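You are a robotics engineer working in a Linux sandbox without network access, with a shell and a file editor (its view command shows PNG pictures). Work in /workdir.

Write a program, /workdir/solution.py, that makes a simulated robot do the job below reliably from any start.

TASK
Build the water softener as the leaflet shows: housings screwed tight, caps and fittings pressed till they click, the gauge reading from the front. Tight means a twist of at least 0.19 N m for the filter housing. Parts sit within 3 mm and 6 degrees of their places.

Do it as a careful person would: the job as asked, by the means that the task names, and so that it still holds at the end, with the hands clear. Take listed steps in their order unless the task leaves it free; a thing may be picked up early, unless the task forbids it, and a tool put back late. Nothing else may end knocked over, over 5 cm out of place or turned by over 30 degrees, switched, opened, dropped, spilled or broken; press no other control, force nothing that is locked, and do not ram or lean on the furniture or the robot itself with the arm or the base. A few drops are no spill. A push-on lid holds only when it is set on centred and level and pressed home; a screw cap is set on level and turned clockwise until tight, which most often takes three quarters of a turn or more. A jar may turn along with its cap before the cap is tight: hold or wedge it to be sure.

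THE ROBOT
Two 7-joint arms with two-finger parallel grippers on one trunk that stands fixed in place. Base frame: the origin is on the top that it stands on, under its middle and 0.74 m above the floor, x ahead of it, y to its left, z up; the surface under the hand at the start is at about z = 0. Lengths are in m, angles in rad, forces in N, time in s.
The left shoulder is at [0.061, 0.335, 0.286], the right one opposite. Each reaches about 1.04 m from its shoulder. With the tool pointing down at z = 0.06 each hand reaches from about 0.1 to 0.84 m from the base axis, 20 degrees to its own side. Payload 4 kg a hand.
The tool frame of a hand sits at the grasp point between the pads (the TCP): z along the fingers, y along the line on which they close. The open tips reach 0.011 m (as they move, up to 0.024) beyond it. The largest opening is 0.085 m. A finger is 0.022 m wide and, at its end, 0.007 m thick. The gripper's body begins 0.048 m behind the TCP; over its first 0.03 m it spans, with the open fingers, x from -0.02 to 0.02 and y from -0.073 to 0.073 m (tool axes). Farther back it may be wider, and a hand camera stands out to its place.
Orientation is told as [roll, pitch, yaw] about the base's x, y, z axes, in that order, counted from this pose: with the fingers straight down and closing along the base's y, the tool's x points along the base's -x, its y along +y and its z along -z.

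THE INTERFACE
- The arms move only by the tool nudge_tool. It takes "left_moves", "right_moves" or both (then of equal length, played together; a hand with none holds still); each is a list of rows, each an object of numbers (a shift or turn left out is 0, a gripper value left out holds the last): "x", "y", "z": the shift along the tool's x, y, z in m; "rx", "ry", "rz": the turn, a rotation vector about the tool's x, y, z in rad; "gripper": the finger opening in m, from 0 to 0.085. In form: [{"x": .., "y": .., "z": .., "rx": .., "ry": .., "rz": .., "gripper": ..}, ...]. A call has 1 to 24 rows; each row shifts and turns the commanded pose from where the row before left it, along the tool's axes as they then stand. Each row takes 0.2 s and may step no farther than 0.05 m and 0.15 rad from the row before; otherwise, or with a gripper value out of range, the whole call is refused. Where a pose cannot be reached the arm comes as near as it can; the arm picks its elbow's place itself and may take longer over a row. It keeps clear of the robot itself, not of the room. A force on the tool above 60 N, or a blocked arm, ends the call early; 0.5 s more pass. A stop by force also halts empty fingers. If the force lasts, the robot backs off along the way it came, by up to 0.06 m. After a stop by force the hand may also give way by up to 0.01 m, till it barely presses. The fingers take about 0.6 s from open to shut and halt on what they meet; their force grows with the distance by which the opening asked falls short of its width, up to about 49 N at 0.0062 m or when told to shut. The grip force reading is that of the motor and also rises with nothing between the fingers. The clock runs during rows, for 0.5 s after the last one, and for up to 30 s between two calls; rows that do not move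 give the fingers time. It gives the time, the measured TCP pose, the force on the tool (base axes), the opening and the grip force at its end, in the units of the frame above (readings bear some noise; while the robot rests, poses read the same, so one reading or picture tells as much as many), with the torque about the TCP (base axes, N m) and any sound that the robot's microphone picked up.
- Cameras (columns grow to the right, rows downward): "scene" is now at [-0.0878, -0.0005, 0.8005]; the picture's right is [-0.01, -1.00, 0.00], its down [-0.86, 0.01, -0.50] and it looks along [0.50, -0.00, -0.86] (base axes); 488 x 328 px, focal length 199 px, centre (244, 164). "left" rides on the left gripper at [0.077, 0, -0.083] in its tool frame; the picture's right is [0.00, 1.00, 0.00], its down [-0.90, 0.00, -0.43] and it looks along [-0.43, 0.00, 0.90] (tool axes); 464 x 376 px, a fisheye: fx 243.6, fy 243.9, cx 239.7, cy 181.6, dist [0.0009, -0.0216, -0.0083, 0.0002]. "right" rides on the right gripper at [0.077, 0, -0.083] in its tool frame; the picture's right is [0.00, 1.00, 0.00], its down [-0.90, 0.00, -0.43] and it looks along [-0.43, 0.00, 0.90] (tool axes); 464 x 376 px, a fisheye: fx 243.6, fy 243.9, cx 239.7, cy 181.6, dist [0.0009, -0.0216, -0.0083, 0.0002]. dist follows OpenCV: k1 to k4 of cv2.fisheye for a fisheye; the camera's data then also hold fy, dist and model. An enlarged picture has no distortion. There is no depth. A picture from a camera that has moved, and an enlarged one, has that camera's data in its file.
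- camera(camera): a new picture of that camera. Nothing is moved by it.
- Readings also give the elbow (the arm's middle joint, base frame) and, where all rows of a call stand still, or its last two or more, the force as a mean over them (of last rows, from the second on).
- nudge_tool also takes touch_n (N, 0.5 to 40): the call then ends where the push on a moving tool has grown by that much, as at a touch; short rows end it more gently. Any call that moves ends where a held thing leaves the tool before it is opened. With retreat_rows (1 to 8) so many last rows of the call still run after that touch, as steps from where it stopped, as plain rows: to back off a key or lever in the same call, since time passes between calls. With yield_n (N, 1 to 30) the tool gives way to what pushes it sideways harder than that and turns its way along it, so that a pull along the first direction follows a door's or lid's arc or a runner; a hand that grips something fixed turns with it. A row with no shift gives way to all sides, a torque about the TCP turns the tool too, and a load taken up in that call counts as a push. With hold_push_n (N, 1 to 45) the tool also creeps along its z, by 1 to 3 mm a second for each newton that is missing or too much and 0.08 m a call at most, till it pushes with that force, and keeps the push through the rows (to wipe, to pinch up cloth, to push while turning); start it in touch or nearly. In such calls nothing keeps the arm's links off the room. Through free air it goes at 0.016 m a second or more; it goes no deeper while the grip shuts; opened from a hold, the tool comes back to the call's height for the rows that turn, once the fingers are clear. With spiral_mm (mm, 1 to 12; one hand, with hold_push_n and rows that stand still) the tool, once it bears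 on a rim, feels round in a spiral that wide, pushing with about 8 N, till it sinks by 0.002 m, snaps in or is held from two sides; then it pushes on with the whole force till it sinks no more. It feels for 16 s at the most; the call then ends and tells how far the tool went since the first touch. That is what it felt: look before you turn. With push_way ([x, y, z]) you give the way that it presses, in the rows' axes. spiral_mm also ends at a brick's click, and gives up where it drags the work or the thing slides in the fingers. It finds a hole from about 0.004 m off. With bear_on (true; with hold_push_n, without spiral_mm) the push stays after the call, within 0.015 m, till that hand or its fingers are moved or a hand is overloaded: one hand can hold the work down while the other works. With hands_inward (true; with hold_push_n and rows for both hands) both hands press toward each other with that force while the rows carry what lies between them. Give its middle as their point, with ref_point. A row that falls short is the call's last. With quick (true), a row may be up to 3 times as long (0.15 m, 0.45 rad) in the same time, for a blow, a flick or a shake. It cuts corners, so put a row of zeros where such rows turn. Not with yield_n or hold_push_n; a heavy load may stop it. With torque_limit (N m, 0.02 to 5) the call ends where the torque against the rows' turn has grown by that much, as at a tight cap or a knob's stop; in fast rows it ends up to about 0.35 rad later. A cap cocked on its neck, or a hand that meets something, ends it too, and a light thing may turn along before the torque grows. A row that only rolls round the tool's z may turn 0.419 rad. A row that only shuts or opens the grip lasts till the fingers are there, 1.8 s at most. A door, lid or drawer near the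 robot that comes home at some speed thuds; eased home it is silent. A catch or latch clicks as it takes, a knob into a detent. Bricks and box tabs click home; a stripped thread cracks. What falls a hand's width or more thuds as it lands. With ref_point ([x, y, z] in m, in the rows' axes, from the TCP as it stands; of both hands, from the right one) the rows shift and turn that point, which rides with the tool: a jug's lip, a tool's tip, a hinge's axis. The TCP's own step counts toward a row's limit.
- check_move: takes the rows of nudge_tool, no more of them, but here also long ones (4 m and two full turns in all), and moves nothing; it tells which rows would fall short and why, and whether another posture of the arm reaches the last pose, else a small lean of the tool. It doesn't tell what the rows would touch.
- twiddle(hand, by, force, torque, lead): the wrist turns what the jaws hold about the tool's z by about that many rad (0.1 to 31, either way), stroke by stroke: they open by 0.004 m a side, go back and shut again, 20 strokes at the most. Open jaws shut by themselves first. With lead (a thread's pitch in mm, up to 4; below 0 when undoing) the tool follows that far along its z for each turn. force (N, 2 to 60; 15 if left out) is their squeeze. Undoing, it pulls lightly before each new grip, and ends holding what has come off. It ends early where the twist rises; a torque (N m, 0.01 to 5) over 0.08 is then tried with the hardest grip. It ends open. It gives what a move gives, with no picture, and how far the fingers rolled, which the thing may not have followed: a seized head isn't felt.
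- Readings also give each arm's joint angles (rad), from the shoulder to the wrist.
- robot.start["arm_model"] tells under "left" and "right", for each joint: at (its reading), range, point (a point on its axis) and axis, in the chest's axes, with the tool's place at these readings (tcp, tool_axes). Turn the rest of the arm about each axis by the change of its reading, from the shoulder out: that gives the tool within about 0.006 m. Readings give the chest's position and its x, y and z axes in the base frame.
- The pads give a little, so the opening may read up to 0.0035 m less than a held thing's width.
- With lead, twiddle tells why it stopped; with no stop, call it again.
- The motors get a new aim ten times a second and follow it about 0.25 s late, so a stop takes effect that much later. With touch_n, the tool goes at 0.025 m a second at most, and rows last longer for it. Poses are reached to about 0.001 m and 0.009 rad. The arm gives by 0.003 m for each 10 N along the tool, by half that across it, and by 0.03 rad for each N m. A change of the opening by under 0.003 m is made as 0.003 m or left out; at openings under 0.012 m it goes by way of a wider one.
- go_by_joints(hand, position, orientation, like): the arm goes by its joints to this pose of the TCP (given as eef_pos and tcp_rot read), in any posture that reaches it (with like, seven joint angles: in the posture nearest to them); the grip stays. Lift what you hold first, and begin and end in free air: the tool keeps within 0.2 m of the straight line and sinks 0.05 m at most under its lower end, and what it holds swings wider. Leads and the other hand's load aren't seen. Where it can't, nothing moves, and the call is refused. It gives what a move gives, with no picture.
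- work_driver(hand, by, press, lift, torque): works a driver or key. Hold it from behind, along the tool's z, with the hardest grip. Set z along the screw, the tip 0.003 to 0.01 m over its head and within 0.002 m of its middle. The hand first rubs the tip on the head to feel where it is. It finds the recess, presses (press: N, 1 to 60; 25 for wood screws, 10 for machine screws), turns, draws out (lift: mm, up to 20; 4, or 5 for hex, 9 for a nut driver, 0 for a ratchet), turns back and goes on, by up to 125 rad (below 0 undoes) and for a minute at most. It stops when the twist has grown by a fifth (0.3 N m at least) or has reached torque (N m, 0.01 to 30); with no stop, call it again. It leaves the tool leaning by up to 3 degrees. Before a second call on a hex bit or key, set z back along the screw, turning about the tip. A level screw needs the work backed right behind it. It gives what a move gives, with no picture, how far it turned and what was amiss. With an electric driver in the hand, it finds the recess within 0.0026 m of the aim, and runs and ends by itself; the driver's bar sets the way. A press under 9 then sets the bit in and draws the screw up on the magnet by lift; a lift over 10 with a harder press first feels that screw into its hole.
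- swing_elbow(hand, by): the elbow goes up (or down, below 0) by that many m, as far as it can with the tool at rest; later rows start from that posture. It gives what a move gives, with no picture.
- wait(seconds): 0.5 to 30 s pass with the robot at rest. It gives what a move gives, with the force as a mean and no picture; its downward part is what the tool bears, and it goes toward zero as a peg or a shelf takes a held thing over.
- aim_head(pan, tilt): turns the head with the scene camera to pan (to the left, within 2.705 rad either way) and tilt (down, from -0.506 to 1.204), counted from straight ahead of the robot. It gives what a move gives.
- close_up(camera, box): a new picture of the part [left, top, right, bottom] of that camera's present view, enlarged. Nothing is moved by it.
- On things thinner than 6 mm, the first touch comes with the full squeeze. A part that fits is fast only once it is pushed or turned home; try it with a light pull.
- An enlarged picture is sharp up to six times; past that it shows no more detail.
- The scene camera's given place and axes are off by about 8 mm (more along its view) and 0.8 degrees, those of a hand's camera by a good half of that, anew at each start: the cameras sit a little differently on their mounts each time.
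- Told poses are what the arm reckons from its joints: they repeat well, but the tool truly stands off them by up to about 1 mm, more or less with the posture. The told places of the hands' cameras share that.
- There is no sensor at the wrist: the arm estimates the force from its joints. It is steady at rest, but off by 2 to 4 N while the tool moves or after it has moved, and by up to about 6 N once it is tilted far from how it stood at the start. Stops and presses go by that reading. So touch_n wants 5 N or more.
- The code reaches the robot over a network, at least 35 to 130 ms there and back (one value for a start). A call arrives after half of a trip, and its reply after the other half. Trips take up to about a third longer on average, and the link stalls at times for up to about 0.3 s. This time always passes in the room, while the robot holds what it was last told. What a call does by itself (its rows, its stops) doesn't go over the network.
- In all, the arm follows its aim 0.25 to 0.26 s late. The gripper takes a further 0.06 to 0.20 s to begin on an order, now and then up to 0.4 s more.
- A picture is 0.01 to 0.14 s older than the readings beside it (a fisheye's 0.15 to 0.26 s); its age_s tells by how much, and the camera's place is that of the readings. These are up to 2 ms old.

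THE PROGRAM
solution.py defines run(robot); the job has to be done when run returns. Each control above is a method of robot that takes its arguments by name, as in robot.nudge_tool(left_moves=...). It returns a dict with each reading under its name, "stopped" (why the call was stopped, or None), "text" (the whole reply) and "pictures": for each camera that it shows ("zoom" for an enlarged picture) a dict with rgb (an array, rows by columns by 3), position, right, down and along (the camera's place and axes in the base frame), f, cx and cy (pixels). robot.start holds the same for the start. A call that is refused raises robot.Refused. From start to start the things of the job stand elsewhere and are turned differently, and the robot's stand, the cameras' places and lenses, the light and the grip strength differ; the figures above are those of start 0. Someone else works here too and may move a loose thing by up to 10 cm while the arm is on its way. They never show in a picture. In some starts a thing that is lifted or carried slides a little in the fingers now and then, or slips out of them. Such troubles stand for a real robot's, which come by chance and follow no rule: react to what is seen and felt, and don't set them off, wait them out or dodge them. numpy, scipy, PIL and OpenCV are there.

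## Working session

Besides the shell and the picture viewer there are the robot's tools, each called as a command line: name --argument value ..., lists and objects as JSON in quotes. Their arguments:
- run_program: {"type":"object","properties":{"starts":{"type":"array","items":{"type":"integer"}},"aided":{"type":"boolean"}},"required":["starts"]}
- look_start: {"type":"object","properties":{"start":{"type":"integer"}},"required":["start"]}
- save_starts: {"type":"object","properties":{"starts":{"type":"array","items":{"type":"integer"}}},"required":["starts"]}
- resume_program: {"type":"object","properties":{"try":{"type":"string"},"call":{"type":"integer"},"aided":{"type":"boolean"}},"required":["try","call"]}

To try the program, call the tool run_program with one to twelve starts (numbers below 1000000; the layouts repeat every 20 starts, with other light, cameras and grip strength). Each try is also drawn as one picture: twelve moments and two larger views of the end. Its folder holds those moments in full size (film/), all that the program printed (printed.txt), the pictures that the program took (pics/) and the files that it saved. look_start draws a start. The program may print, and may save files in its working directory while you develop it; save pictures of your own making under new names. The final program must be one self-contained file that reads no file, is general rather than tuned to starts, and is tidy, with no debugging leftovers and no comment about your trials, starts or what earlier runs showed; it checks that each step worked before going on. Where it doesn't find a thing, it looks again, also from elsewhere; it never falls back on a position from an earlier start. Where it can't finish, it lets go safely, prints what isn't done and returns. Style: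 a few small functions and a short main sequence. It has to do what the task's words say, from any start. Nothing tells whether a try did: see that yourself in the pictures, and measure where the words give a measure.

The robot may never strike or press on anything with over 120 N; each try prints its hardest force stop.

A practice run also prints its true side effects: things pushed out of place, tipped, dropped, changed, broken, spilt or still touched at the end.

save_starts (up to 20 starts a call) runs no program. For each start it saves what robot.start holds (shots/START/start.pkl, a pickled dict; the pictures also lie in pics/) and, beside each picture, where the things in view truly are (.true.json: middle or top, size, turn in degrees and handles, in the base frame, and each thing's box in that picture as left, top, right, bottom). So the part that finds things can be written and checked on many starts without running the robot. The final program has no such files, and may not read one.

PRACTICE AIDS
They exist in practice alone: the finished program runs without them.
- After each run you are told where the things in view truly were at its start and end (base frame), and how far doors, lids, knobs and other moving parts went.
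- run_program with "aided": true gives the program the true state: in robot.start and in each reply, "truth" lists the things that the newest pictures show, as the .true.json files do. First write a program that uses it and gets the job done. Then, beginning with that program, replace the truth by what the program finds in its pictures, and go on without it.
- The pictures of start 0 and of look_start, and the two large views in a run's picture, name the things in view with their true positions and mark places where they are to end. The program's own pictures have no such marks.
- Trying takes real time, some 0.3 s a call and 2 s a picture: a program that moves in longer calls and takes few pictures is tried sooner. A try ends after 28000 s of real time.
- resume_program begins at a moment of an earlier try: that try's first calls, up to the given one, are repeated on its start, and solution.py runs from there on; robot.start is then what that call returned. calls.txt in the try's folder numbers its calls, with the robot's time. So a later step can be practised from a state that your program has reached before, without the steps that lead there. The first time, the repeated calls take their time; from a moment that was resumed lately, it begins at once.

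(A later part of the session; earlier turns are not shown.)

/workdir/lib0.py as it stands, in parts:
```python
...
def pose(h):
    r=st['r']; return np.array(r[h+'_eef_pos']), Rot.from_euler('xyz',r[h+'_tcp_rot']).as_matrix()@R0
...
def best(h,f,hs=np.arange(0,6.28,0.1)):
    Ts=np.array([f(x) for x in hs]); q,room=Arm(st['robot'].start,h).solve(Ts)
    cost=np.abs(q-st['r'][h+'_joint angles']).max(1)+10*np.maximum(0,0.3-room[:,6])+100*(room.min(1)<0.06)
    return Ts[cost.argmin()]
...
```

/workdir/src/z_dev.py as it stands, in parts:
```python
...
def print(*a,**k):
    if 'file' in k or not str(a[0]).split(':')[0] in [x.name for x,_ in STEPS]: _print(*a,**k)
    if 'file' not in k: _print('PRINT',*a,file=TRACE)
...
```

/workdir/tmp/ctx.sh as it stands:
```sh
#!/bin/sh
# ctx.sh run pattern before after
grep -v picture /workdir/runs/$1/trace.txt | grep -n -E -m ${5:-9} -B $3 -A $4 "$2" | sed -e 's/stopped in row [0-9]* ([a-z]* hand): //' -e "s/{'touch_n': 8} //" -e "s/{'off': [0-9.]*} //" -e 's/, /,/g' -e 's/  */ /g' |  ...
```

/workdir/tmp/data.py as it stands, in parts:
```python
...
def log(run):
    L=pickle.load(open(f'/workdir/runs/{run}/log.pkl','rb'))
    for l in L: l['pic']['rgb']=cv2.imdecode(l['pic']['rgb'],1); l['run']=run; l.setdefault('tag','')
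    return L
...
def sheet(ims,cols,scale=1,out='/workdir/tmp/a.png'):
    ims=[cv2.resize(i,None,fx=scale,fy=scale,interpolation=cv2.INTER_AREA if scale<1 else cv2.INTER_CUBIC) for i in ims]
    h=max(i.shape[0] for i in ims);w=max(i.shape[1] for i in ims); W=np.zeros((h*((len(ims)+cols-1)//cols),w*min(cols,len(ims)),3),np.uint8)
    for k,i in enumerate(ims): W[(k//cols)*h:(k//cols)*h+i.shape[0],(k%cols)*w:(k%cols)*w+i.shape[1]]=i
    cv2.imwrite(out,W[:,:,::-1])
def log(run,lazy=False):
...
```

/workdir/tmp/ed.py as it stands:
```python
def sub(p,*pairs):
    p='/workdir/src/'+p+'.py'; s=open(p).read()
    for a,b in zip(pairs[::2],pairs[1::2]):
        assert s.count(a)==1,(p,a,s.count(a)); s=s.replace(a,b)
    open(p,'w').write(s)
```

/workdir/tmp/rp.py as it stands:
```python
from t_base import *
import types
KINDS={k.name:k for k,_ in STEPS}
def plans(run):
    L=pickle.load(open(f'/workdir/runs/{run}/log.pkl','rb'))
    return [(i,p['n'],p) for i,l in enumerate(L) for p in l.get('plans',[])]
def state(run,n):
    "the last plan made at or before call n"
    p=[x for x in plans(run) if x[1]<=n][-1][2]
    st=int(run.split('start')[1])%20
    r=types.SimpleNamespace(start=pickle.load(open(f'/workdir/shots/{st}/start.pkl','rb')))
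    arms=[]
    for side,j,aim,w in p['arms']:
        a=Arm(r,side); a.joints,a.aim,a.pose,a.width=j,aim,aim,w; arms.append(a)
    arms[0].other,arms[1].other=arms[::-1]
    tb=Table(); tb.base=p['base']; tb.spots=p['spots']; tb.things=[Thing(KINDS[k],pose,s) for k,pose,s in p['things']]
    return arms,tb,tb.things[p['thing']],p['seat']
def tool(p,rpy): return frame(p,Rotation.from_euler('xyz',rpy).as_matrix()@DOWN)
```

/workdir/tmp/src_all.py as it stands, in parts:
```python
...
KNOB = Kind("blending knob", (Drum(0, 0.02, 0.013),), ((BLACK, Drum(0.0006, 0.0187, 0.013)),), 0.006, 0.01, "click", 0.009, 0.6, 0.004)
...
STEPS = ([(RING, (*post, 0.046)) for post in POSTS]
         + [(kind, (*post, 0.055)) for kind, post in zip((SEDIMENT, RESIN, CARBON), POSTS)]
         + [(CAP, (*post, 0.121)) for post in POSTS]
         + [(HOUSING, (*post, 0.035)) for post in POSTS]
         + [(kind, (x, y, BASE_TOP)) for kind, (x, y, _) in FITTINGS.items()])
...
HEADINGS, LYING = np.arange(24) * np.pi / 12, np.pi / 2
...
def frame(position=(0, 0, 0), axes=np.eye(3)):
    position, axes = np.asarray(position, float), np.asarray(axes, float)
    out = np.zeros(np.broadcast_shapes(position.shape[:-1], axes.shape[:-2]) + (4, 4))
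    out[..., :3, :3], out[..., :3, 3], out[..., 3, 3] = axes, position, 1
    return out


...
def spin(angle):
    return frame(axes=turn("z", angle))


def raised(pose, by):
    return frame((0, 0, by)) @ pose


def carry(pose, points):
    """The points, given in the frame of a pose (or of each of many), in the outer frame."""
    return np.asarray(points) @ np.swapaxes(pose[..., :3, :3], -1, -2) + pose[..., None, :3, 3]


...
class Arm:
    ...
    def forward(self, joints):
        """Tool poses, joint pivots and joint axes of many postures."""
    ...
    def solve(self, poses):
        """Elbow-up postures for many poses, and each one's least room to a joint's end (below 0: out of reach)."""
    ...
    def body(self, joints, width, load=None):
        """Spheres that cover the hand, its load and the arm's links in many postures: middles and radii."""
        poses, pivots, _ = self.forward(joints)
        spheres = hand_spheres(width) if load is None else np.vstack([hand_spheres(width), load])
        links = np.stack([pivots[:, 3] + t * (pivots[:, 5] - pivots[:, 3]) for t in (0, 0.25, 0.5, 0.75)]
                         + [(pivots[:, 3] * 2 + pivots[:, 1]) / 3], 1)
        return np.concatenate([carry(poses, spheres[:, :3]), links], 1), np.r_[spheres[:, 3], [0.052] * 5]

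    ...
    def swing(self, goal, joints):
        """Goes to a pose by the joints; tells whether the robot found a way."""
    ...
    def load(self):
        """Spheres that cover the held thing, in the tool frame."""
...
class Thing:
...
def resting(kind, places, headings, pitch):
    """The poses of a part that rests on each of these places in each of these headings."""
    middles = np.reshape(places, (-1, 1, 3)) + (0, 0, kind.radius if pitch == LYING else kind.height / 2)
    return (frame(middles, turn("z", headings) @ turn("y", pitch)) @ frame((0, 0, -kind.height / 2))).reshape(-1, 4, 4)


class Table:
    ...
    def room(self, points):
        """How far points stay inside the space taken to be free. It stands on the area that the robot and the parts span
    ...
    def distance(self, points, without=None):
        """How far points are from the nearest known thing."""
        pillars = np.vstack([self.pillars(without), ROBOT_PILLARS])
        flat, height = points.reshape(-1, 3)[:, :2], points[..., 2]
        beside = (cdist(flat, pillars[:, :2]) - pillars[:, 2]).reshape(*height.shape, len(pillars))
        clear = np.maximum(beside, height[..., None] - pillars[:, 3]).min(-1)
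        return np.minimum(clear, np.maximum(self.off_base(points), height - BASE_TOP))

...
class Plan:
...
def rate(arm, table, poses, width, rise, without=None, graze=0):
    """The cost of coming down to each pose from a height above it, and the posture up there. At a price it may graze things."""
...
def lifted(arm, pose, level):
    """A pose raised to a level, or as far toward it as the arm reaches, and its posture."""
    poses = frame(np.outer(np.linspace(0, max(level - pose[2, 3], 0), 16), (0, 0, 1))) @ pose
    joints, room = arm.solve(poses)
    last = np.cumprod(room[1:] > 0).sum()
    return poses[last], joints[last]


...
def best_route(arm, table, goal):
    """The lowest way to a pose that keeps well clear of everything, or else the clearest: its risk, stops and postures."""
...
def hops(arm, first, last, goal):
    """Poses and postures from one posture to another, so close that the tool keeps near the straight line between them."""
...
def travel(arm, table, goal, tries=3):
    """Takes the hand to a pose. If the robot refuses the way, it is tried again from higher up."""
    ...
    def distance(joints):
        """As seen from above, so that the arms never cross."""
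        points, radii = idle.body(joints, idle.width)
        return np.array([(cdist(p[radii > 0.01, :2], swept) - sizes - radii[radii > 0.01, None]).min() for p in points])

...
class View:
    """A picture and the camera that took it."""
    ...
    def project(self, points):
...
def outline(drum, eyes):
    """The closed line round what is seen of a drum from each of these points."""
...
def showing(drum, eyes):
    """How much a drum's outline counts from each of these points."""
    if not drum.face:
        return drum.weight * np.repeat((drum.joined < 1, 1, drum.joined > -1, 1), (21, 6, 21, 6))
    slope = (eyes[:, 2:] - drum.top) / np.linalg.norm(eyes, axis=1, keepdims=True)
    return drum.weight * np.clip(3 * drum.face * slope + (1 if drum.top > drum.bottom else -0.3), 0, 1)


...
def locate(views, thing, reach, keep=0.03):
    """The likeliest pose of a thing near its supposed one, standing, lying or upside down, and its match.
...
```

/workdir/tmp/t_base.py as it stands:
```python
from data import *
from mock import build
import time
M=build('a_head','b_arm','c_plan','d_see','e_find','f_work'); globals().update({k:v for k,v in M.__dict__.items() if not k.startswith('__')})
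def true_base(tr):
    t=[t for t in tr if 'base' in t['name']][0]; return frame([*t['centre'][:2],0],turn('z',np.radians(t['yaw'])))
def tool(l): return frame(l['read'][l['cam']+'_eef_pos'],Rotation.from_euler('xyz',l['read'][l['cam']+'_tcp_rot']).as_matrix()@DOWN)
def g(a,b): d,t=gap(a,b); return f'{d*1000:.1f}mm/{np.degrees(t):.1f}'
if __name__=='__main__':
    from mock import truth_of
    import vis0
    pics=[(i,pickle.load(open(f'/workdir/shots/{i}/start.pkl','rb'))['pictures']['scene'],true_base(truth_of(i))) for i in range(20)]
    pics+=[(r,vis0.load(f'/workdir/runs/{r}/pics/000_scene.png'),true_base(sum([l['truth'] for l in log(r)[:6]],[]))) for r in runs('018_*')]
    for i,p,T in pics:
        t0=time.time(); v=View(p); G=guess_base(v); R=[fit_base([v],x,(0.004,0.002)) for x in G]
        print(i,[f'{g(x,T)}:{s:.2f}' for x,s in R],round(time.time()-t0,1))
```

View /workdir/runs/034_start114/film.png

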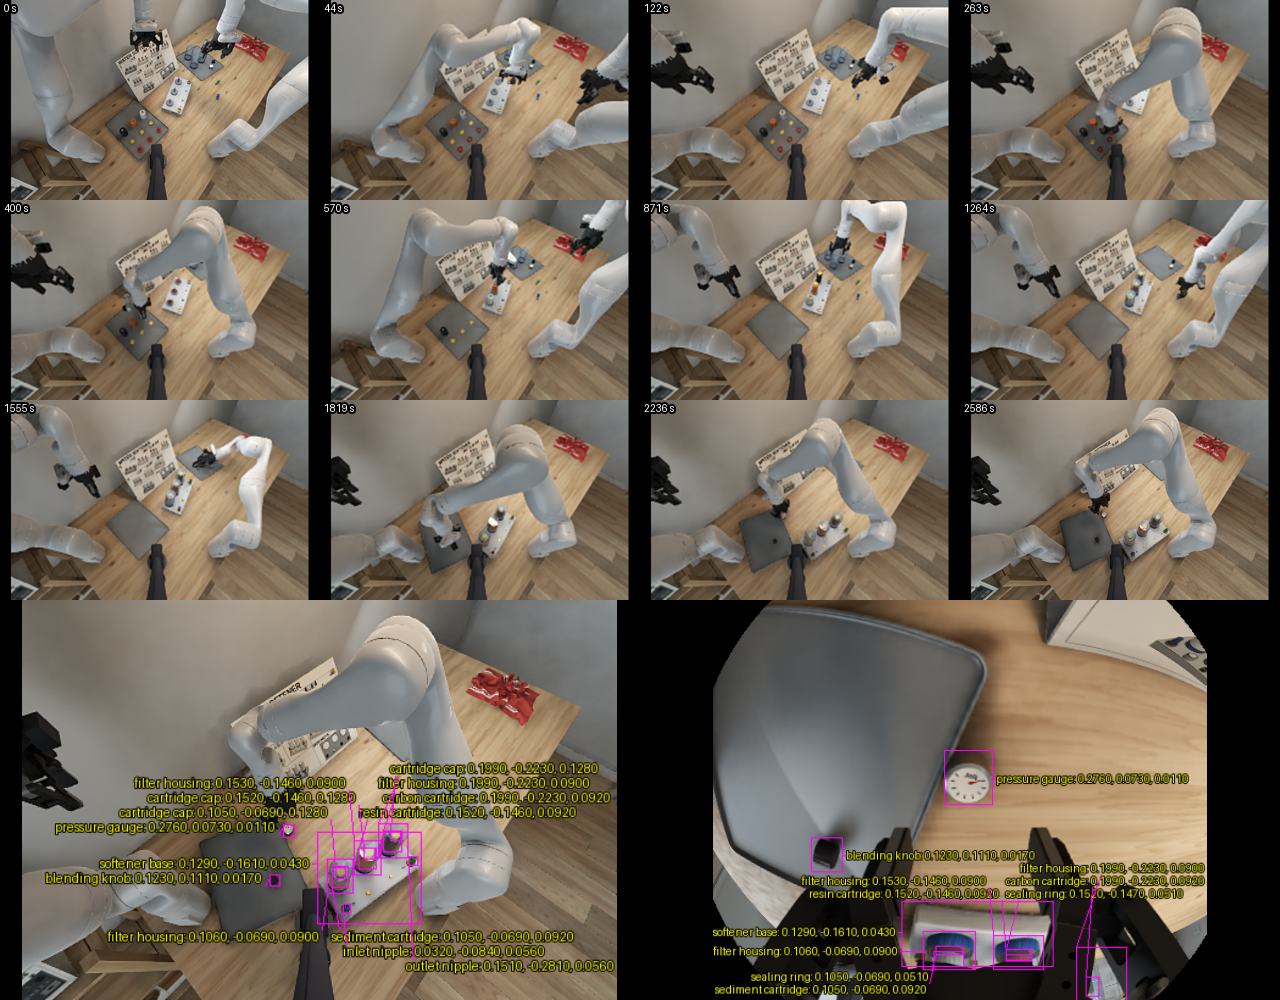

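```bash
cd /workdir/tmp && cat > t_x.py <<'E'
from rp import *
import re
arms,tb,th,seat=state('034_start114',813)
a=[a for a in arms if a.side=='right'][0]
grasp=np.linalg.inv(th.pose)@tool([0.6729,-0.3056,0.0331],[-0.005,0.899,2.882])
a.aim=a.pose=tool([0.6733,-0.3068,0.063],[-0.005,0.899,2.882]); a.joints=a.solve(a.aim[None])[0][0]; a.width=0.0256; a.held=th,np.linalg.inv(grasp)
spot=min([s for s,_ in tb.spots],key=lambda s:np.linalg.norm(s[:2]-(0.1736,0.074)))
for h,G in zip(HEADINGS[::4],resting(KNOB,[spot],HEADINGS[::4],LYING)):
    G=G@spin(-np.arctan2(grasp[1,2],grasp[0,2])); goal=raised(G@grasp,0.03)
    risk,stops,joints=best_route(a,tb,goal)
    if stops is None: print(h,None); continue
    print(round(h,2),G[:3,3],risk,[s[:3,3] for s in stops])
    if abs(stops[0][2,3]-0.142)<0.005:
        print(joints)
        for leg in zip(joints,joints[1:],stops[1:]): print([(p[:3,3],j) for p,j in hops(a,*leg)])
        for i in range(len(joints)-1):
            js=np.linspace(*joints[i:i+2],12); P=a.forward(js)[0]; pts,r=a.body(js,0.026)
            print(np.column_stack([P[:,:3,3],(tb.distance(pts,th)-r).min(1)]).T.round(3)*1000)
E
python t_x.py
```

```text
0.0 [0.16 0.08 0.02] 0.13953136489064633 [array([ 0.67, -0.31,  0.2 ]), array([0.15, 0.08, 0.2 ])]
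1.05 [0.16 0.07 0.02] 0.05631609352077868 [array([ 0.67, -0.31,  0.16]), array([ 0.27, -0.2 ,  0.16]), array([0.16, 0.07, 0.06])]
2.09 [0.17 0.07 0.02] 0.0 [array([ 0.67, -0.31,  0.16]), array([ 0.28, -0.2 ,  0.16]), array([0.18, 0.07, 0.16])]
3.14 [0.18 0.08 0.02] 0.0 [array([ 0.67, -0.31,  0.18]), array([ 0.28, -0.2 ,  0.18]), array([0.19, 0.08, 0.18])]
4.19 [0.17 0.09 0.02] 0.13554782429822257 [array([ 0.67, -0.31,  0.08]), array([ 0.43, -0.1 ,  0.08]), array([0.18, 0.1 , 0.08])]
5.24 [0.16 0.09 0.02] 0.04394063806547639 [array([ 0.67, -0.31,  0.24]), array([ 0.42, -0.1 ,  0.24]), array([0.16, 0.1 , 0.24])]
```

```bash
cd /workdir/tmp && cat > t_x.py <<'E'
from rp import *
import re
arms,tb,th,seat=state('034_start114',813)
a=[a for a in arms if a.side=='right'][0]; print(a.other.aim[:3,3],a.other.joints)
grasp=np.linalg.inv(th.pose)@tool([0.6729,-0.3056,0.0331],[-0.005,0.899,2.882])
a.aim=a.pose=tool([0.6733,-0.3068,0.063],[-0.005,0.899,2.882]); a.joints=a.solve(a.aim[None])[0][0]; a.width=0.0256; a.held=th,np.linalg.inv(grasp)
spot=min([s for s,_ in tb.spots],key=lambda s:np.linalg.norm(s[:2]-(0.1736,0.074))); print(spot)
others,sizes=a.other.body(a.other.joints[None],a.other.width)
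for h,G in zip(HEADINGS[::4],resting(KNOB,[spot],HEADINGS[::4],LYING)):
    G=G@spin(-np.arctan2(grasp[1,2],grasp[0,2])); goal=raised(G@grasp,0.03)
    print(round(h,2),G[:3,3].round(4).tolist(),rate(a,tb,(G@grasp)[None],0.04,0.03,th)[0],end=' ')
    for lev in (0.06,0.14,0.2):
        p,j=lifted(a,goal,lev); pts,r=a.body(j[None],0.026,a.load())
        print((np.array([p[2,3],(tb.distance(pts,th)-r).min(),((cdist(pts[0],others[0])-sizes).min(1)-r).min()-0.015,(tb.room(pts)-r).min()])*1000).round(),end='')
    print()
E
python t_x.py; grep -E " L (swing|slide)" ../runs/034_start114/trace.txt | awk '$1<836' | tail -3 | cut -c1-150
```

```text
[0.27 0.26 0.3 ] [ 0.27 -0.19 -0.02  2.05 -0.01  1.28 -2.38]
[0.17 0.08 0.  ]
0.0 [0.1586, 0.0826, 0.017] [inf] [ 62. -61. 206. 173.][140. -62. 163. 214.][200. -54. 137. 190.]
1.05 [0.1636, 0.074, 0.017] [inf] [ 62. -14. 241. 173.][ 62. -14. 241. 173.][ 62. -14. 241. 173.]
2.09 [0.1736, 0.074, 0.017] [2.02] [ 62.  28. 208. 168.][140.  54. 166. 182.][200.  62. 150. 159.]
3.14 [0.1786, 0.0826, 0.017] [1.85] [ 62.  59. 118.  81.][140.  82. 100. 124.][200.  94.  75. 141.]
4.19 [0.1736, 0.0913, 0.017] [1.85] [ 62.  96. -50.  49.][140. 100. -83.  70.][200.  97. -98.  70.]
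5.24 [0.1636, 0.0913, 0.017] [inf] [ 62. -40.  78. 122.][140. -23.  67. 165.][200. -12.  41. 198.]
489 859.5 L swing<travel<make_room<go {'off': 0.03} [0.4594, 0.0739, 0.3159] [0.0, -0.005, -1.515] F [-0.3, -1.1, -0.9] w 0.0377 0.1  
490 862.1 L swing<travel<make_room<go {'off': 0.03} [0.2701, 0.2649, 0.2996] [-0.001, 0.0, -1.049] F [1.1, 0.6, -1.2] w 0.0377 0.1  
835 1652.9 L slide<travel<make_room<go  [0.2697, 0.2649, 0.3205] [0.0, 0.0, -1.049] F [0.6, 1.9, -2.3] w 0.0377 0.0  
```

```bash
cd /workdir/tmp && cat > e1.py <<'E'
from ed import sub
sub('b_arm','''    def solve(self, poses):
        """Elbow-up postures for many poses, and each one's least room to a joint's end (below 0: out of reach)."""''',
'''    def solve(self, poses, like=None):
        """Elbow-up postures for many poses, and each one's least room to a joint's end (below 0: out of reach).
        The wrist is bent the handier way, or like that of a given posture."""''',
'''flip = np.where(m[:, 0, 2] < -abs(m[:, 1, 2]), -1, 1)''','''flip = np.where(m[:, 0, 2] < -abs(m[:, 1, 2]) if like is None else like[5] * self.sense[5] < 0, -1, 1)''')
sub('c_plan','''def lifted(arm, pose, level):
    """A pose raised to a level, or as far toward it as the arm reaches, and its posture."""
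    poses = frame(np.outer(np.linspace(0, max(level - pose[2, 3], 0), 16), (0, 0, 1))) @ pose
    joints, room = arm.solve(poses)
    last = np.cumprod(room[1:] > 0).sum()
    return poses[last], joints[last]
''','''def lifted(arm, pose, posture, level):
    """A pose and its posture, raised to a level or as far toward it as the arm reaches."""
    poses = frame(np.outer(np.linspace(0, max(level - pose[2, 3], 0), 16), (0, 0, 1))) @ pose
    joints, room = arm.solve(poses, posture)
    last = np.cumprod(room[1:] > 0).sum()
    return poses[last], joints[last] if poses[last, 2, 3] > pose[2, 3] + 0.002 else posture
''','''    lowest = min(arm.aim[2, 3], goal[2, 3])
''','''    lowest, posture = min(arm.aim[2, 3], goal[2, 3]), arm.solve(goal[None])[0][0]
''','''lifted(arm, arm.aim, level), lifted(arm, goal, level)
        first = first if start[2, 3] > arm.aim[2, 3] else arm.joints
''','''lifted(arm, arm.aim, arm.joints, level), lifted(arm, goal, posture, level)
''','''        clear = (np.min([table.distance(points, arm.held and arm.held[0]), points[..., 2], from_other], 0) - radii).min(1)
        room = (table.room(points) - radii).min(1)
        risk = 2 * max(margin - clear.min(), 0) + max(0.01 - room.min(), 0) + np.maximum(-room, 0).mean()
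        if clear.min() > min(0.004, *clear[[0, -1]]) - 0.002 and room.min() > min(0, *room[[0, -1]]) - 0.025 and risk < best[0] - 0.002:
''','''        from_things = np.minimum(table.distance(points, arm.held and arm.held[0]), points[..., 2])
        clear = (np.array([from_things, from_other, table.room(points)]) - radii).min(2)
        allowed = np.minimum(clear[:, [0, -1]].min(1), (0.004, 0.004, 0)) - (0.002, 0.002, 0.025)
        risk = np.maximum((margin, margin, 0.01) - clear.min(1), 0) @ (2, 2, 1) + np.maximum(-clear, 0).mean(1).sum()
        if (clear.min(1) > allowed).all() and risk < best[0] - 0.002:
''','''def travel(arm, table, goal, tries=3):
    """Takes the hand to a pose. If the robot refuses the way, it is tried again from higher up."""''','''def travel(arm, table, goal, tries=4):
    """Takes the hand to a pose. The way is planned anew if the arm rises into another posture than foreseen,
    and from higher up if the robot refuses it."""''',
'''    if not all(arm.swing(*hop)''','''    if abs(arm.joints - joints[0]).max() > 0.25:
        travel(arm, table, goal, tries - 1)
    elif not all(arm.swing(*hop)''')
E
python e1.py; ./ctx.sh 034_start119 "no free way" 8 1 5 | cut -c1-170
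```

```text
484-760 1096.6 L grip<pick<bring<_run [0.2781,0.3554,0.0319] [0.0,-0.904,-2.096] F [-0.4,-0.3,3.2] w 0.0236 42.0 
485-761 1097.6 L slide<rise<pick<bring [0.2776,0.3549,0.0612] [0.0,-0.904,-2.096] F [0.3,-1.6,-1.7] w 0.0236 41.6 
486- REFUSED swing<travel<set_down<bring left {'position': [0.353,0.451,0.061],'orientation': [-0.002,0.667,-1.048],'like': [0.114,0.733,0.0,2.052,0.674,0.919,-2.778]} it
487-762 1098.8 L slide<rise<travel<set_down [0.2778,0.3551,0.1119] [0.0,-0.904,-2.094] F [-1.0,-1.3,-0.9] w 0.0236 42.0 
488- REFUSED swing<travel<travel<set_down left {'position': [0.353,0.451,0.061],'orientation': [-0.002,0.667,-1.048],'like': [0.114,0.733,0.0,2.052,0.674,0.919,-2.778]} i
489-763 1100.0 L slide<rise<travel<travel [0.2776,0.3554,0.1617] [0.002,-0.902,-2.096] F [0.1,-1.4,0.6] w 0.0236 41.7 
490- REFUSED swing<travel<travel<travel left {'position': [0.353,0.451,0.061],'orientation': [-0.002,0.667,-1.048],'like': [0.114,0.733,0.0,2.052,0.674,0.919,-2.778]} it 
491-764 1101.2 L slide<rise<travel<travel [0.2775,0.3551,0.2121] [0.002,-0.904,-2.096] F [-0.2,-3.3,-0.1] w 0.0236 41.9 
492:PRINT cartridge cap: there is no free way for the hand
493-765 1102.1 L slide<rise<put_aside<recover [0.2778,0.3552,0.2387] [0.002,-0.904,-2.096] F [0.2,-1.9,-0.7] w 0.0236 41.6 
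--
574-855 1253.9 L grip<pick<bring<_run [0.3716,0.3154,0.0322] [0.009,-0.45,-2.084] F [0.5,-2.5,0.5] w 0.024 44.6 
575-856 1254.9 L slide<rise<pick<bring [0.3709,0.3148,0.0624] [0.007,-0.45,-2.084] F [1.7,-1.1,-0.8] w 0.024 43.9 
576- REFUSED swing<travel<set_down<bring left {'position': [0.336,0.333,0.055],'orientation': [-0.0,1.121,2.086],'like': [-1.056,1.057,0.0,2.356,-1.167,0.996,-2.864]} it 
577-857 1256.1 L slide<rise<travel<set_down [0.3718,0.3153,0.1127] [0.002,-0.445,-2.082] F [-0.9,-1.4,-0.7] w 0.024 44.3 
578- REFUSED swing<travel<travel<set_down left {'position': [0.336,0.333,0.055],'orientation': [-0.0,1.121,2.086],'like': [-1.056,1.057,0.0,2.356,-1.167,0.996,-2.864]} it
579-858 1257.3 L slide<rise<travel<travel [0.3715,0.3153,0.162] [0.002,-0.445,-2.082] F [-0.2,-1.6,-1.3] w 0.024 44.9 
580- REFUSED swing<travel<travel<travel left {'position': [0.336,0.333,0.055],'orientation': [-0.0,1.121,2.086],'like': [-1.056,1.057,0.0,2.356,-1.167,0.996,-2.864]} it f
581-859 1258.5 L slide<rise<travel<travel [0.3712,0.315,0.2118] [0.002,-0.445,-2.082] F [0.7,-1.6,-1.5] w 0.024 44.4 
582:PRINT cartridge cap: there is no free way for the hand
583-860 1259.4 L slide<rise<put_aside<recover [0.3709,0.3153,0.239] [0.002,-0.445,-2.082] F [0.9,-1.5,-1.4] w 0.024 44.0 
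--
596-874 1283.8 L grip<pick<bring<_run [0.2227,0.3982,0.0341] [0.0,-0.449,-2.618] F [-0.7,-0.6,3.1] w 0.0236 42.2 
597-875 1284.8 L slide<rise<pick<bring [0.2228,0.3982,0.0646] [0.0,-0.449,-2.618] F [0.3,-1.2,-0.4] w 0.0236 42.1 
598- REFUSED swing<travel<set_down<bring left {'position': [0.264,0.338,0.057],'orientation': [-0.0,1.122,2.094],'like': [-1.318,1.081,0.0,2.43,-0.959,0.881,-2.808]} it f
599-876 1286.0 L slide<rise<travel<set_down [0.2224,0.3978,0.1151] [0.0,-0.449,-2.62] F [-1.6,-1.4,-2.3] w 0.0236 42.1 
600- REFUSED swing<travel<travel<set_down left {'position': [0.264,0.338,0.057],'orientation': [-0.0,1.122,2.094],'like': [-1.318,1.081,0.0,2.43,-0.959,0.881,-2.808]} it 
601-877 1287.2 L slide<rise<travel<travel [0.223,0.3986,0.1645] [0.002,-0.449,-2.62] F [0.5,-2.1,-1.3] w 0.0236 42.0 
602- REFUSED swing<travel<travel<travel left {'position': [0.264,0.338,0.057],'orientation': [-0.0,1.122,2.094],'like': [-1.318,1.081,0.0,2.43,-0.959,0.881,-2.808]} it fo
603-878 1288.4 L slide<rise<travel<travel [0.2232,0.3984,0.2146] [0.002,-0.449,-2.62] F [-0.9,-1.7,0.2] w 0.0236 42.4 
604:PRINT cartridge cap: there is no free way for the hand
605-879 1289.3 L slide<rise<put_aside<recover [0.2233,0.3984,0.2414] [0.002,-0.449,-2.62] F [-0.1,-1.8,-1.5] w 0.0236 42.4 
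--
686-972 1438.8 L grip<pick<bring<_run [0.2804,0.4599,0.0314] [-0.004,-0.904,2.093] F [-1.6,-1.6,0.5] w 0.024 41.3 
687-973 1439.7 L slide<rise<pick<bring [0.2805,0.459,0.0609] [-0.004,-0.904,2.093] F [-1.1,-1.2,-2.9] w 0.024 41.8 
688- REFUSED swing<travel<set_down<bring left {'position': [0.353,0.376,0.06],'orientation': [-0.006,0.667,-1.048],'like': [0.296,0.751,0.0,1.996,0.525,0.988,-2.818]} it 
689-974 1440.9 L slide<rise<travel<set_down [0.2806,0.4588,0.1111] [-0.004,-0.904,2.094] F [-1.7,-1.2,-2.4] w 0.024 23.0 
690- REFUSED swing<travel<travel<set_down left {'position': [0.353,0.376,0.06],'orientation': [-0.006,0.667,-1.048],'like': [0.296,0.751,0.0,1.996,0.525,0.988,-2.818]} it
691-975 1442.1 L slide<rise<travel<travel [0.2805,0.4583,0.1614] [-0.004,-0.904,2.093] F [-1.3,-1.9,-4.1] w 0.024 41.3 
692- REFUSED swing<travel<travel<travel left {'position': [0.353,0.376,0.06],'orientation': [-0.006,0.667,-1.048],'like': [0.296,0.751,0.0,1.996,0.525,0.988,-2.818]} it f
693-976 1443.3 L slide<rise<travel<travel [0.2813,0.458,0.2115] [-0.004,-0.902,2.094] F [-0.6,-1.2,-2.9] w 0.024 41.6 
694:PRINT cartridge cap: there is no free way for the hand
695-977 1444.3 L slide<rise<put_aside<recover [0.281,0.4581,0.2383] [-0.004,-0.904,2.093] F [-1.6,-1.0,-3.1] w 0.024 41.0 
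--
708-991 1466.8 L grip<pick<bring<_run [0.2774,0.3785,0.0315] [0.002,-0.897,1.826] F [-0.5,-1.5,-0.7] w 0.0236 44.6 
709-992 1467.7 L slide<rise<pick<bring [0.277,0.3785,0.0611] [0.003,-0.895,1.826] F [-1.3,-2.7,-4.3] w 0.0236 44.5 
710- REFUSED swing<travel<set_down<bring left {'position': [0.352,0.451,0.061],'orientation': [-0.006,0.674,-1.052],'like': [0.116,0.738,0.0,2.048,0.674,0.925,-2.777]} it
711-993 1468.9 L slide<rise<travel<set_down [0.277,0.3792,0.1113] [0.003,-0.895,1.824] F [-0.5,-2.4,-3.8] w 0.0236 44.5 
712- REFUSED swing<travel<travel<set_down left {'position': [0.352,0.451,0.061],'orientation': [-0.006,0.674,-1.052],'like': [0.116,0.738,0.0,2.048,0.674,0.925,-2.777]} i
713-994 1470.1 L slide<rise<travel<travel [0.2773,0.379,0.1613] [0.003,-0.897,1.825] F [-1.3,-1.9,-4.7] w 0.0236 44.5 
714- REFUSED swing<travel<travel<travel left {'position': [0.352,0.451,0.061],'orientation': [-0.006,0.674,-1.052],'like': [0.116,0.738,0.0,2.048,0.674,0.925,-2.777]} it 
715-995 1471.3 L slide<rise<travel<travel [0.2771,0.3791,0.2117] [0.003,-0.895,1.825] F [-1.8,-2.3,-4.6] w 0.0236 44.5 
716:PRINT cartridge cap: there is no free way for the hand
717-996 1472.3 L slide<rise<put_aside<recover [0.2776,0.3789,0.2382] [0.003,-0.897,1.826] F [0.0,-2.2,-3.9] w 0.0236 44.8 
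```

```bash
cd /workdir/runs && grep -h REFUSED 03[1-4]_*/trace.txt | sed -E "s/.*'position': \[[^,]*, [^,]*, ([^]]*)\].*\} (.*)/\1 \2/" | awk '{z=sprintf("%.2f",$1); $1=""; print z,substr($0,1,200)}' | sort | uniq -c | sort -k2 -n | head -30; grep -c REFUSED 03[1-4]_*/trace.txt | grep -v ":0" | tr '\n' ' '; cd ../tmp; ./ctx.sh 034_start106 "did not close" 9 1 3 | cut -c1-170
```

```text
      4 0.05  it found no way there; nothing moved
     23 0.06  it found no way there; nothing moved
      5 0.08  it found no way there; nothing moved
      1 0.10  it found no way there; nothing moved
      3 0.12  it found no way there; nothing moved
      7 0.22  it found no way there; nothing moved
      1 0.24  it found no way there; nothing moved
      1 0.26  it found no way there; nothing moved
      1 0.28  it found no way there; nothing moved
      1 0.30  it found no way there; nothing moved
      4 0.32  it found no way there; nothing moved
      1 0.33  it found no way there; nothing moved
      1 0.37  it found no way there; nothing moved
      1 0.38  it found no way there; nothing moved
      2 0.39  it found no way there; nothing moved
      1 0.40  it found no way there; nothing moved
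031_start41/trace.txt:1 031_start57/trace.txt:2 033_start77/trace.txt:2 034_start101/trace.txt:3 034_start106/trace.txt:3 034_start112/trace.txt:1 034_start115/trace.txt:3 034_start117/trace.txt:2 034_start119/trace.txt:40 201-255 485.0 R swing<travel<go<approach [0.3017,-0.1794,0.1462] [0.195,0.438,1.875] F [-0.9,0.3,0.7] w 0.0853 0.0 
202-256 487.6 R swing<travel<go<approach [0.4055,0.1427,0.1465] [0.001,0.897,2.709] F [-0.8,0.4,1.9] w 0.0853 0.1 
203-257 488.4 R slide<travel<go<approach [0.4062,0.1428,0.1066] [-0.002,0.897,2.705] F [-1.4,-0.7,1.3] w 0.0853 0.1 
204-258 489.1 R grip<approach<pick<bring [0.4058,0.1425,0.1064] [-0.002,0.899,2.703] F [-1.4,-1.5,1.6] w 0.0853 0.0 
205- examine resin cartridge 1 0.57 [0.4135 0.1401 0.0175] tilt 90 | err -0.5 0.1 0.5 true tilt 90
206-261 494.3 R slide<approach<pick<bring [0.4062,0.1431,0.0618] [-0.002,0.899,2.703] F [-1.2,0.5,1.7] w 0.0853 0.1 
207- examine resin cartridge 2 0.63 [0.4126 0.1394 0.0215] tilt 90 | err -1.4 -0.6 4.5 true tilt 90
208-264 500.3 R slide<approach<pick<bring [0.4055,0.1427,0.0404] [0.0,0.899,2.714] F [-0.3,0.1,2.4] w 0.0853 0.1 
209-265 501.3 R grip<pick<bring<_run [0.4057,0.1432,0.0409] [0.002,0.902,2.715] F [-0.3,-1.5,2.8] w 0.0664 1.1 
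210:PRINT resin cartridge: the fingers did not close on it
211-266 502.2 R grip<recover<_run [0.4055,0.1431,0.0405] [0.002,0.902,2.715] F [0.4,-1.5,0.3] w 0.0784 0.1 
--
215-269 512.4 R swing<travel<make_room<go [0.3236,-0.1866,0.2999] [-0.002,-0.005,1.047] F [-0.2,0.0,0.4] w 0.0784 0.1 
216-270 514.8 L swing<travel<go<approach [0.4138,0.4035,0.2027] [0.018,0.08,-2.309] F [-0.7,1.1,-0.8] w 0.054 0.1 
217-271 517.1 L swing<travel<go<approach [0.4042,0.1426,0.1089] [-0.004,0.147,2.704] F [0.4,-0.1,-0.8] w 0.054 0.2 
218-272 518.2 L grip<approach<pick<bring [0.4054,0.1428,0.1089] [-0.002,0.147,2.705] F [-0.2,-0.1,-0.5] w 0.0848 0.1 
219- examine resin cartridge 1 0.59 [0.4166 0.1405 0.0215] tilt 90 | err 0.6 -1.5 4.5 true tilt 90
220-275 524.0 L slide<approach<pick<bring [0.4093,0.1447,0.064] [0.005,0.15,2.696] F [-0.4,-0.7,-0.5] w 0.0848 0.2 
221- examine resin cartridge 2 0.59 [0.4153 0.1405 0.0175] tilt 90 | err -0.7 -1.5 0.5 true tilt 90
222-278 530.2 L slide<approach<pick<bring [0.4072,0.1442,0.0346] [0.0,0.155,2.697] F [0.7,-0.3,-0.7] w 0.0848 0.0 
223-279 532.4 L grip<pick<bring<_run [0.4084,0.1429,0.0379] [-0.008,0.156,2.693] F [-1.3,-0.9,2.8] w 0.0664 1.8 STOP the held thing left the tool 
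224:PRINT resin cartridge: the fingers did not close on it
225-280 533.8 L grip<recover<_run [0.4084,0.1427,0.0379] [-0.008,0.156,2.693] F [0.1,-0.5,-1.2] w 0.0784 0.1 
--
229-283 543.1 L swing<travel<make_room<go [0.2465,0.5651,0.3003] [-0.003,0.002,-3.138] F [0.7,0.2,-1.3] w 0.0784 0.0 
230-284 546.2 R swing<travel<go<approach [0.4034,0.1462,0.1271] [-0.002,0.752,2.697] F [-0.9,0.0,1.6] w 0.0784 0.0 
231-285 547.0 R slide<travel<go<approach [0.4042,0.1459,0.1075] [-0.005,0.752,2.695] F [-1.1,1.6,1.8] w 0.0784 0.0 
232-286 548.0 R grip<approach<pick<bring [0.4038,0.1457,0.1068] [-0.003,0.751,2.695] F [-1.1,0.8,2.0] w 0.0853 0.0 
233- examine resin cartridge 1 0.61 [0.4161 0.1399 0.0175] tilt 90 | err -1.9 -2.1 0.5 true tilt 90
234-289 553.1 R slide<approach<pick<bring [0.4046,0.1459,0.0624] [-0.001,0.75,2.66] F [-1.5,-0.4,3.3] w 0.0853 0.0 
235- examine resin cartridge 2 0.63 [0.4164 0.1406 0.0215] tilt 90 | err -1.6 -1.4 4.5 true tilt 90
236-292 558.9 R slide<approach<pick<bring [0.4054,0.1456,0.0407] [0.0,0.751,2.668] F [-0.4,0.2,2.7] w 0.0853 0.1 
237-293 559.9 R grip<pick<bring<_run [0.4054,0.1455,0.0407] [0.0,0.751,2.668] F [-0.4,0.0,2.4] w 0.0664 0.0 
238:PRINT resin cartridge: the fingers did not close on it
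239-294 560.8 R grip<recover<_run [0.4055,0.1455,0.0406] [0.0,0.751,2.668] F [-0.4,0.1,2.4] w 0.0784 0.1 
```

```bash
cd /workdir/tmp && cat > t_multi.py <<'E'
# t_multi.py run:call ... : the picture at or before each call
from t_base import *
ims=[]
for a in sys.argv[1:]:
    r,n=a.split(':'); L=log(r,True); l=[l for l in L if l['n']<=int(n)][-1]
    im=load(l)['rgb'].copy(); im=cv2.resize(im,(int(im.shape[1]*330/im.shape[0]),330),interpolation=cv2.INTER_AREA); im=np.pad(im,((0,0),(0,max(380-im.shape[1],0)),(0,0)))[:,:380].copy()
    cv2.putText(im,f"{r.split('start')[1]}:{l['n']}",(5,22),0,0.7,(255,0,0),2); ims.append(im)
sheet(ims,4,1)
E
grep -n -E "^(DROP|FELL)" ../runs/034_start{100,101,106,107,112,115}/trace.txt | grep -A1 -E "100.*sediment|101.*(cap|knob)|106.*resin|107.*gauge|112.*ring|115.*cap" | cut -c18-170; ./ctx.sh 034_start107 "another grasp" 5 0 4 | cut -c1-150
```

```text
100/trace.txt:263:DROP sediment cartridge [ 0.3896 -0.1353  0.1455]
100/trace.txt:265:FELL [([0.368, -0.081, 0.051], 90)]

101/trace.txt:484:DROP cartridge cap [0.3654 0.2094 0.1629]
101/trace.txt:486:FELL []
101/trace.txt:843:DROP blending knob [ 0.3562 -0.275   0.1395]
101/trace.txt:845:FELL []

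106/trace.txt:247:DROP resin cartridge [0.2946 0.1681 0.1151]
106/trace.txt:249:FELL [([0.414, 0.14, 0.017], 90)]

107/trace.txt:953:DROP pressure gauge [0.359  0.0656 0.1867]
107/trace.txt:955:FELL [([0.313, -0.059, 0.016], 90)]
112/trace.txt:174:DROP sealing ring [0.1749 0.2877 0.0723]
112/trace.txt:176:FELL []

115/trace.txt:442:DROP cartridge cap [0.2311 0.1632 0.1377]
115/trace.txt:444:FELL []
785-925 1764.7 R slide<travel<go<approach [0.1908,-0.2477,0.3399] [-0.007,0.0,2.091] F [1.7,0.5,0.2] w 0.0524 0.0 
786-926 1772.7 R swing<travel<go<approach [0.3011,-0.0488,0.3396] [0.005,-0.752,-0.732] F [-0.8,1.2,1.6] w 0.0524 0.1 
787-927 1774.7 R slide<travel<go<approach [0.3013,-0.0488,0.0987] [0.005,-0.756,-0.733] F [-1.1,1.1,1.7] w 0.0524 0.0 
788-928 1775.7 R grip<approach<pick<bring [0.3014,-0.0488,0.0989] [-0.003,-0.749,-0.726] F [-0.9,1.0,1.7] w 0.0464 0.0 
789- examine pressure gauge 1 0.44 [ 0.3118 -0.0597 0.016 ] tilt 90 | err -1.2 -0.7 -0.0 true tilt 90 yaw err -110.4
790:PRINT pressure gauge: it needs another grasp
--
793-== plan pressure gauge right aside cost 12.9 width 0.022 lean 0.0 0.0 [ 0.2074 -0.0776 0.02 ] cpu 378
794-933 1788.1 R swing<travel<go<approach [0.2083,-0.1651,0.1106] [0.171,-0.318,-1.689] F [0.9,-0.3,1.0] w 0.0583 0.2 
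795-934 1789.9 R swing<travel<go<approach [0.3124,-0.0596,0.111] [0.0,0.0,-2.644] F [1.2,-1.0,0.7] w 0.0583 0.0 
796-935 1791.1 R grip<approach<pick<bring [0.3117,-0.06,0.111] [0.0,0.0,-2.644] F [1.2,-0.9,0.7] w 0.0365 0.1 
797- examine pressure gauge 1 0.61 [ 0.3161 -0.0584 0.016 ] tilt 90 | err 3.1 0.6 -0.0 true tilt 90 yaw err -92.1
798:PRINT pressure gauge: it needs another grasp
--
815-== plan pressure gauge right aside cost 11.1 width 0.032 lean 0.75 0.82 [0.6488 0.3988 0.004 ] cpu 387
816-956 1827.2 R swing<travel<go<approach [0.2262,-0.0784,0.0943] [-0.147,-0.335,-2.361] F [1.1,-3.2,0.4] w 0.0359 0.0 
817-957 1829.1 R swing<travel<go<approach [0.2334,-0.0781,0.1033] [-0.002,-0.75,-3.14] F [1.4,-2.4,-0.1] w 0.0359 0.1 
818-958 1830.1 R grip<approach<pick<bring [0.2333,-0.0781,0.1032] [-0.002,-0.75,-3.14] F [1.4,-2.4,-0.1] w 0.0459 0.1 
819- examine pressure gauge 1 0.38 [ 0.2243 -0.0866 0.02 ] tilt 90 | err 7.3 -2.6 -0.0 true tilt 90 yaw err 17.6
820:PRINT pressure gauge: it needs another grasp
--
822-962 1834.5 R slide<rise<recover<_run [0.234,-0.0773,0.1639] [-0.003,-0.748,-3.14] F [2.2,-3.4,0.2] w 0.0581 0.0 
823-== plan pressure gauge right aside cost 10.9 width 0.032 lean 0.75 0.82 [0.6488 0.3988 0.004 ] cpu 389
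824-963 1838.0 R swing<travel<go<approach [0.2196,-0.072,0.1038] [0.005,-0.75,-1.267] F [0.8,-0.1,1.5] w 0.0581 0.1 
825-964 1839.0 R grip<approach<pick<bring [0.2195,-0.0719,0.1037] [0.005,-0.75,-1.267] F [0.8,-0.2,1.4] w 0.0459 0.0 
826- examine pressure gauge 1 0.66 [ 0.2188 -0.0855 0.02 ] tilt 90 | err 1.8 -1.5 -0.0 true tilt 90 yaw err -90.7
827:PRINT pressure gauge: it needs another grasp
```

```bash
cd /workdir/tmp && cat > t_ex.py <<'E'
# t_ex.py run pattern first last : replays examine calls and draws the fits
from t_base import *
KINDS={k.name:k for k,_ in STEPS}
def exviews(L,l):
    kind,pose,vp,reach=l['examine']; i=l['i']; vs=[]
    prev=[x for x in L[:i+1] if x['cam']!='scene'][-len(vp):]
    for x,p in zip(prev,vp): v=View(load(x)); v.pose=p; vs.append(v)
    return KINDS[kind],pose,vs,reach
def draw(v,kind,pose,text='',size=330):
    k=size/v.picture['rgb'].shape[0]; im=cv2.resize(v.picture['rgb'],None,fx=k,fy=k,interpolation=cv2.INTER_AREA)
    if pose is not None:
        e=carry(np.linalg.inv(pose),[v.eye])
        for c,d in kind.looks:
            w=np.broadcast_to(showing(d,e),(1,54))[0]
            for (x,y),ww in zip((v.project(carry(pose,outline(d,e)[0]))+.5)*k,w):
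                if ww>0.1: cv2.circle(im,(int(x),int(y)),1,(255,0,255),-1)
    cv2.putText(im,text,(4,18),0,0.55,(0,255,0),2); return im
def heading(p): return np.degrees(np.arctan2(p[1,2],p[0,2]))
if __name__=='__main__':
    L=log(sys.argv[1],True); ims=[]
    for l in L:
        if 'examine' in l and sys.argv[2] in l['examine'][0] and int(sys.argv[3])<=l['n']<=int(sys.argv[4]) and len(ims)<12:
            kind,pose,vs,reach=exviews(L,l); p,s=locate(vs,Thing(kind,pose),reach,0.08)
            tr=[t for t in l['truth'] if t['name']==kind.name]; 
            print(l['n'],l['who'][:22],len(vs),f'{s:.2f}',Thing(kind,p).middle*1000,f'{heading(pose):.0f}->{heading(p):.0f}',[{k:t[k] for k in t if k in('centre','yaw','tilt','axis')} for t in tr if np.linalg.norm(t['centre']-Thing(kind,p).middle)<0.03])
            ims.append(draw(vs[-1],kind,p,f"{l['n']} {s:.2f} {heading(p):.0f}"))
    sheet(ims,4)
E
python t_ex.py 034_start107 gauge 880 1100
```

```text
888 look<approach<pick<bri 1 0.95 [  87.35 -105.8    15.  ] 0->0 [{'centre': [0.087, -0.105, 0.015], 'yaw': -126.0, 'tilt': 0}]
891 look<approach<pick<bri 2 0.91 [  87.25 -105.97   15.  ] 0->0 [{'centre': [0.087, -0.105, 0.015], 'yaw': -126.0, 'tilt': 0}]
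909 look<confirm<follow_hi 1 0.35 [460.86 -43.19  20.  ] 0->136 []
911 look<confirm<follow_hi 1 0.34 [461.86 -42.19  20.  ] 0->136 []
913 look<confirm<follow_hi 1 0.36 [501.01  -3.54  20.  ] 0->133 []
915 look<confirm<follow_hi 1 0.48 [313.83 -60.8   20.  ] 0->-132 [{'centre': [0.313, -0.059, 0.016], 'yaw': 49.0, 'tilt': 90}]
924 look<confirm<follow_hi 2 0.45 [311.78 -60.95  20.  ] -133->141 [{'centre': [0.313, -0.059, 0.016], 'yaw': 49.0, 'tilt': 90}]
930 look<approach<pick<bri 1 0.44 [311.77 -59.67  16.  ] 138->-61 [{'centre': [0.313, -0.059, 0.016], 'yaw': 49.0, 'tilt': 90}]
937 look<approach<pick<bri 1 0.56 [316.68 -58.68  16.  ] -61->-41 [{'centre': [0.313, -0.059, 0.016], 'yaw': 49.0, 'tilt': 90}]
943 look<approach<pick<bri 1 0.58 [315.81 -59.3   16.  ] -43->-41 [{'centre': [0.313, -0.059, 0.016], 'yaw': 49.0, 'tilt': 90}]
946 look<approach<pick<bri 2 0.59 [317.06 -58.18  16.  ] -41->-41 [{'centre': [0.313, -0.059, 0.016], 'yaw': 49.0, 'tilt': 90}]
960 look<approach<pick<bri 1 0.36 [224.59 -86.65  20.  ] 0->107 [{'centre': [0.217, -0.084, 0.02], 'yaw': 90.0, 'tilt': 90}]
```

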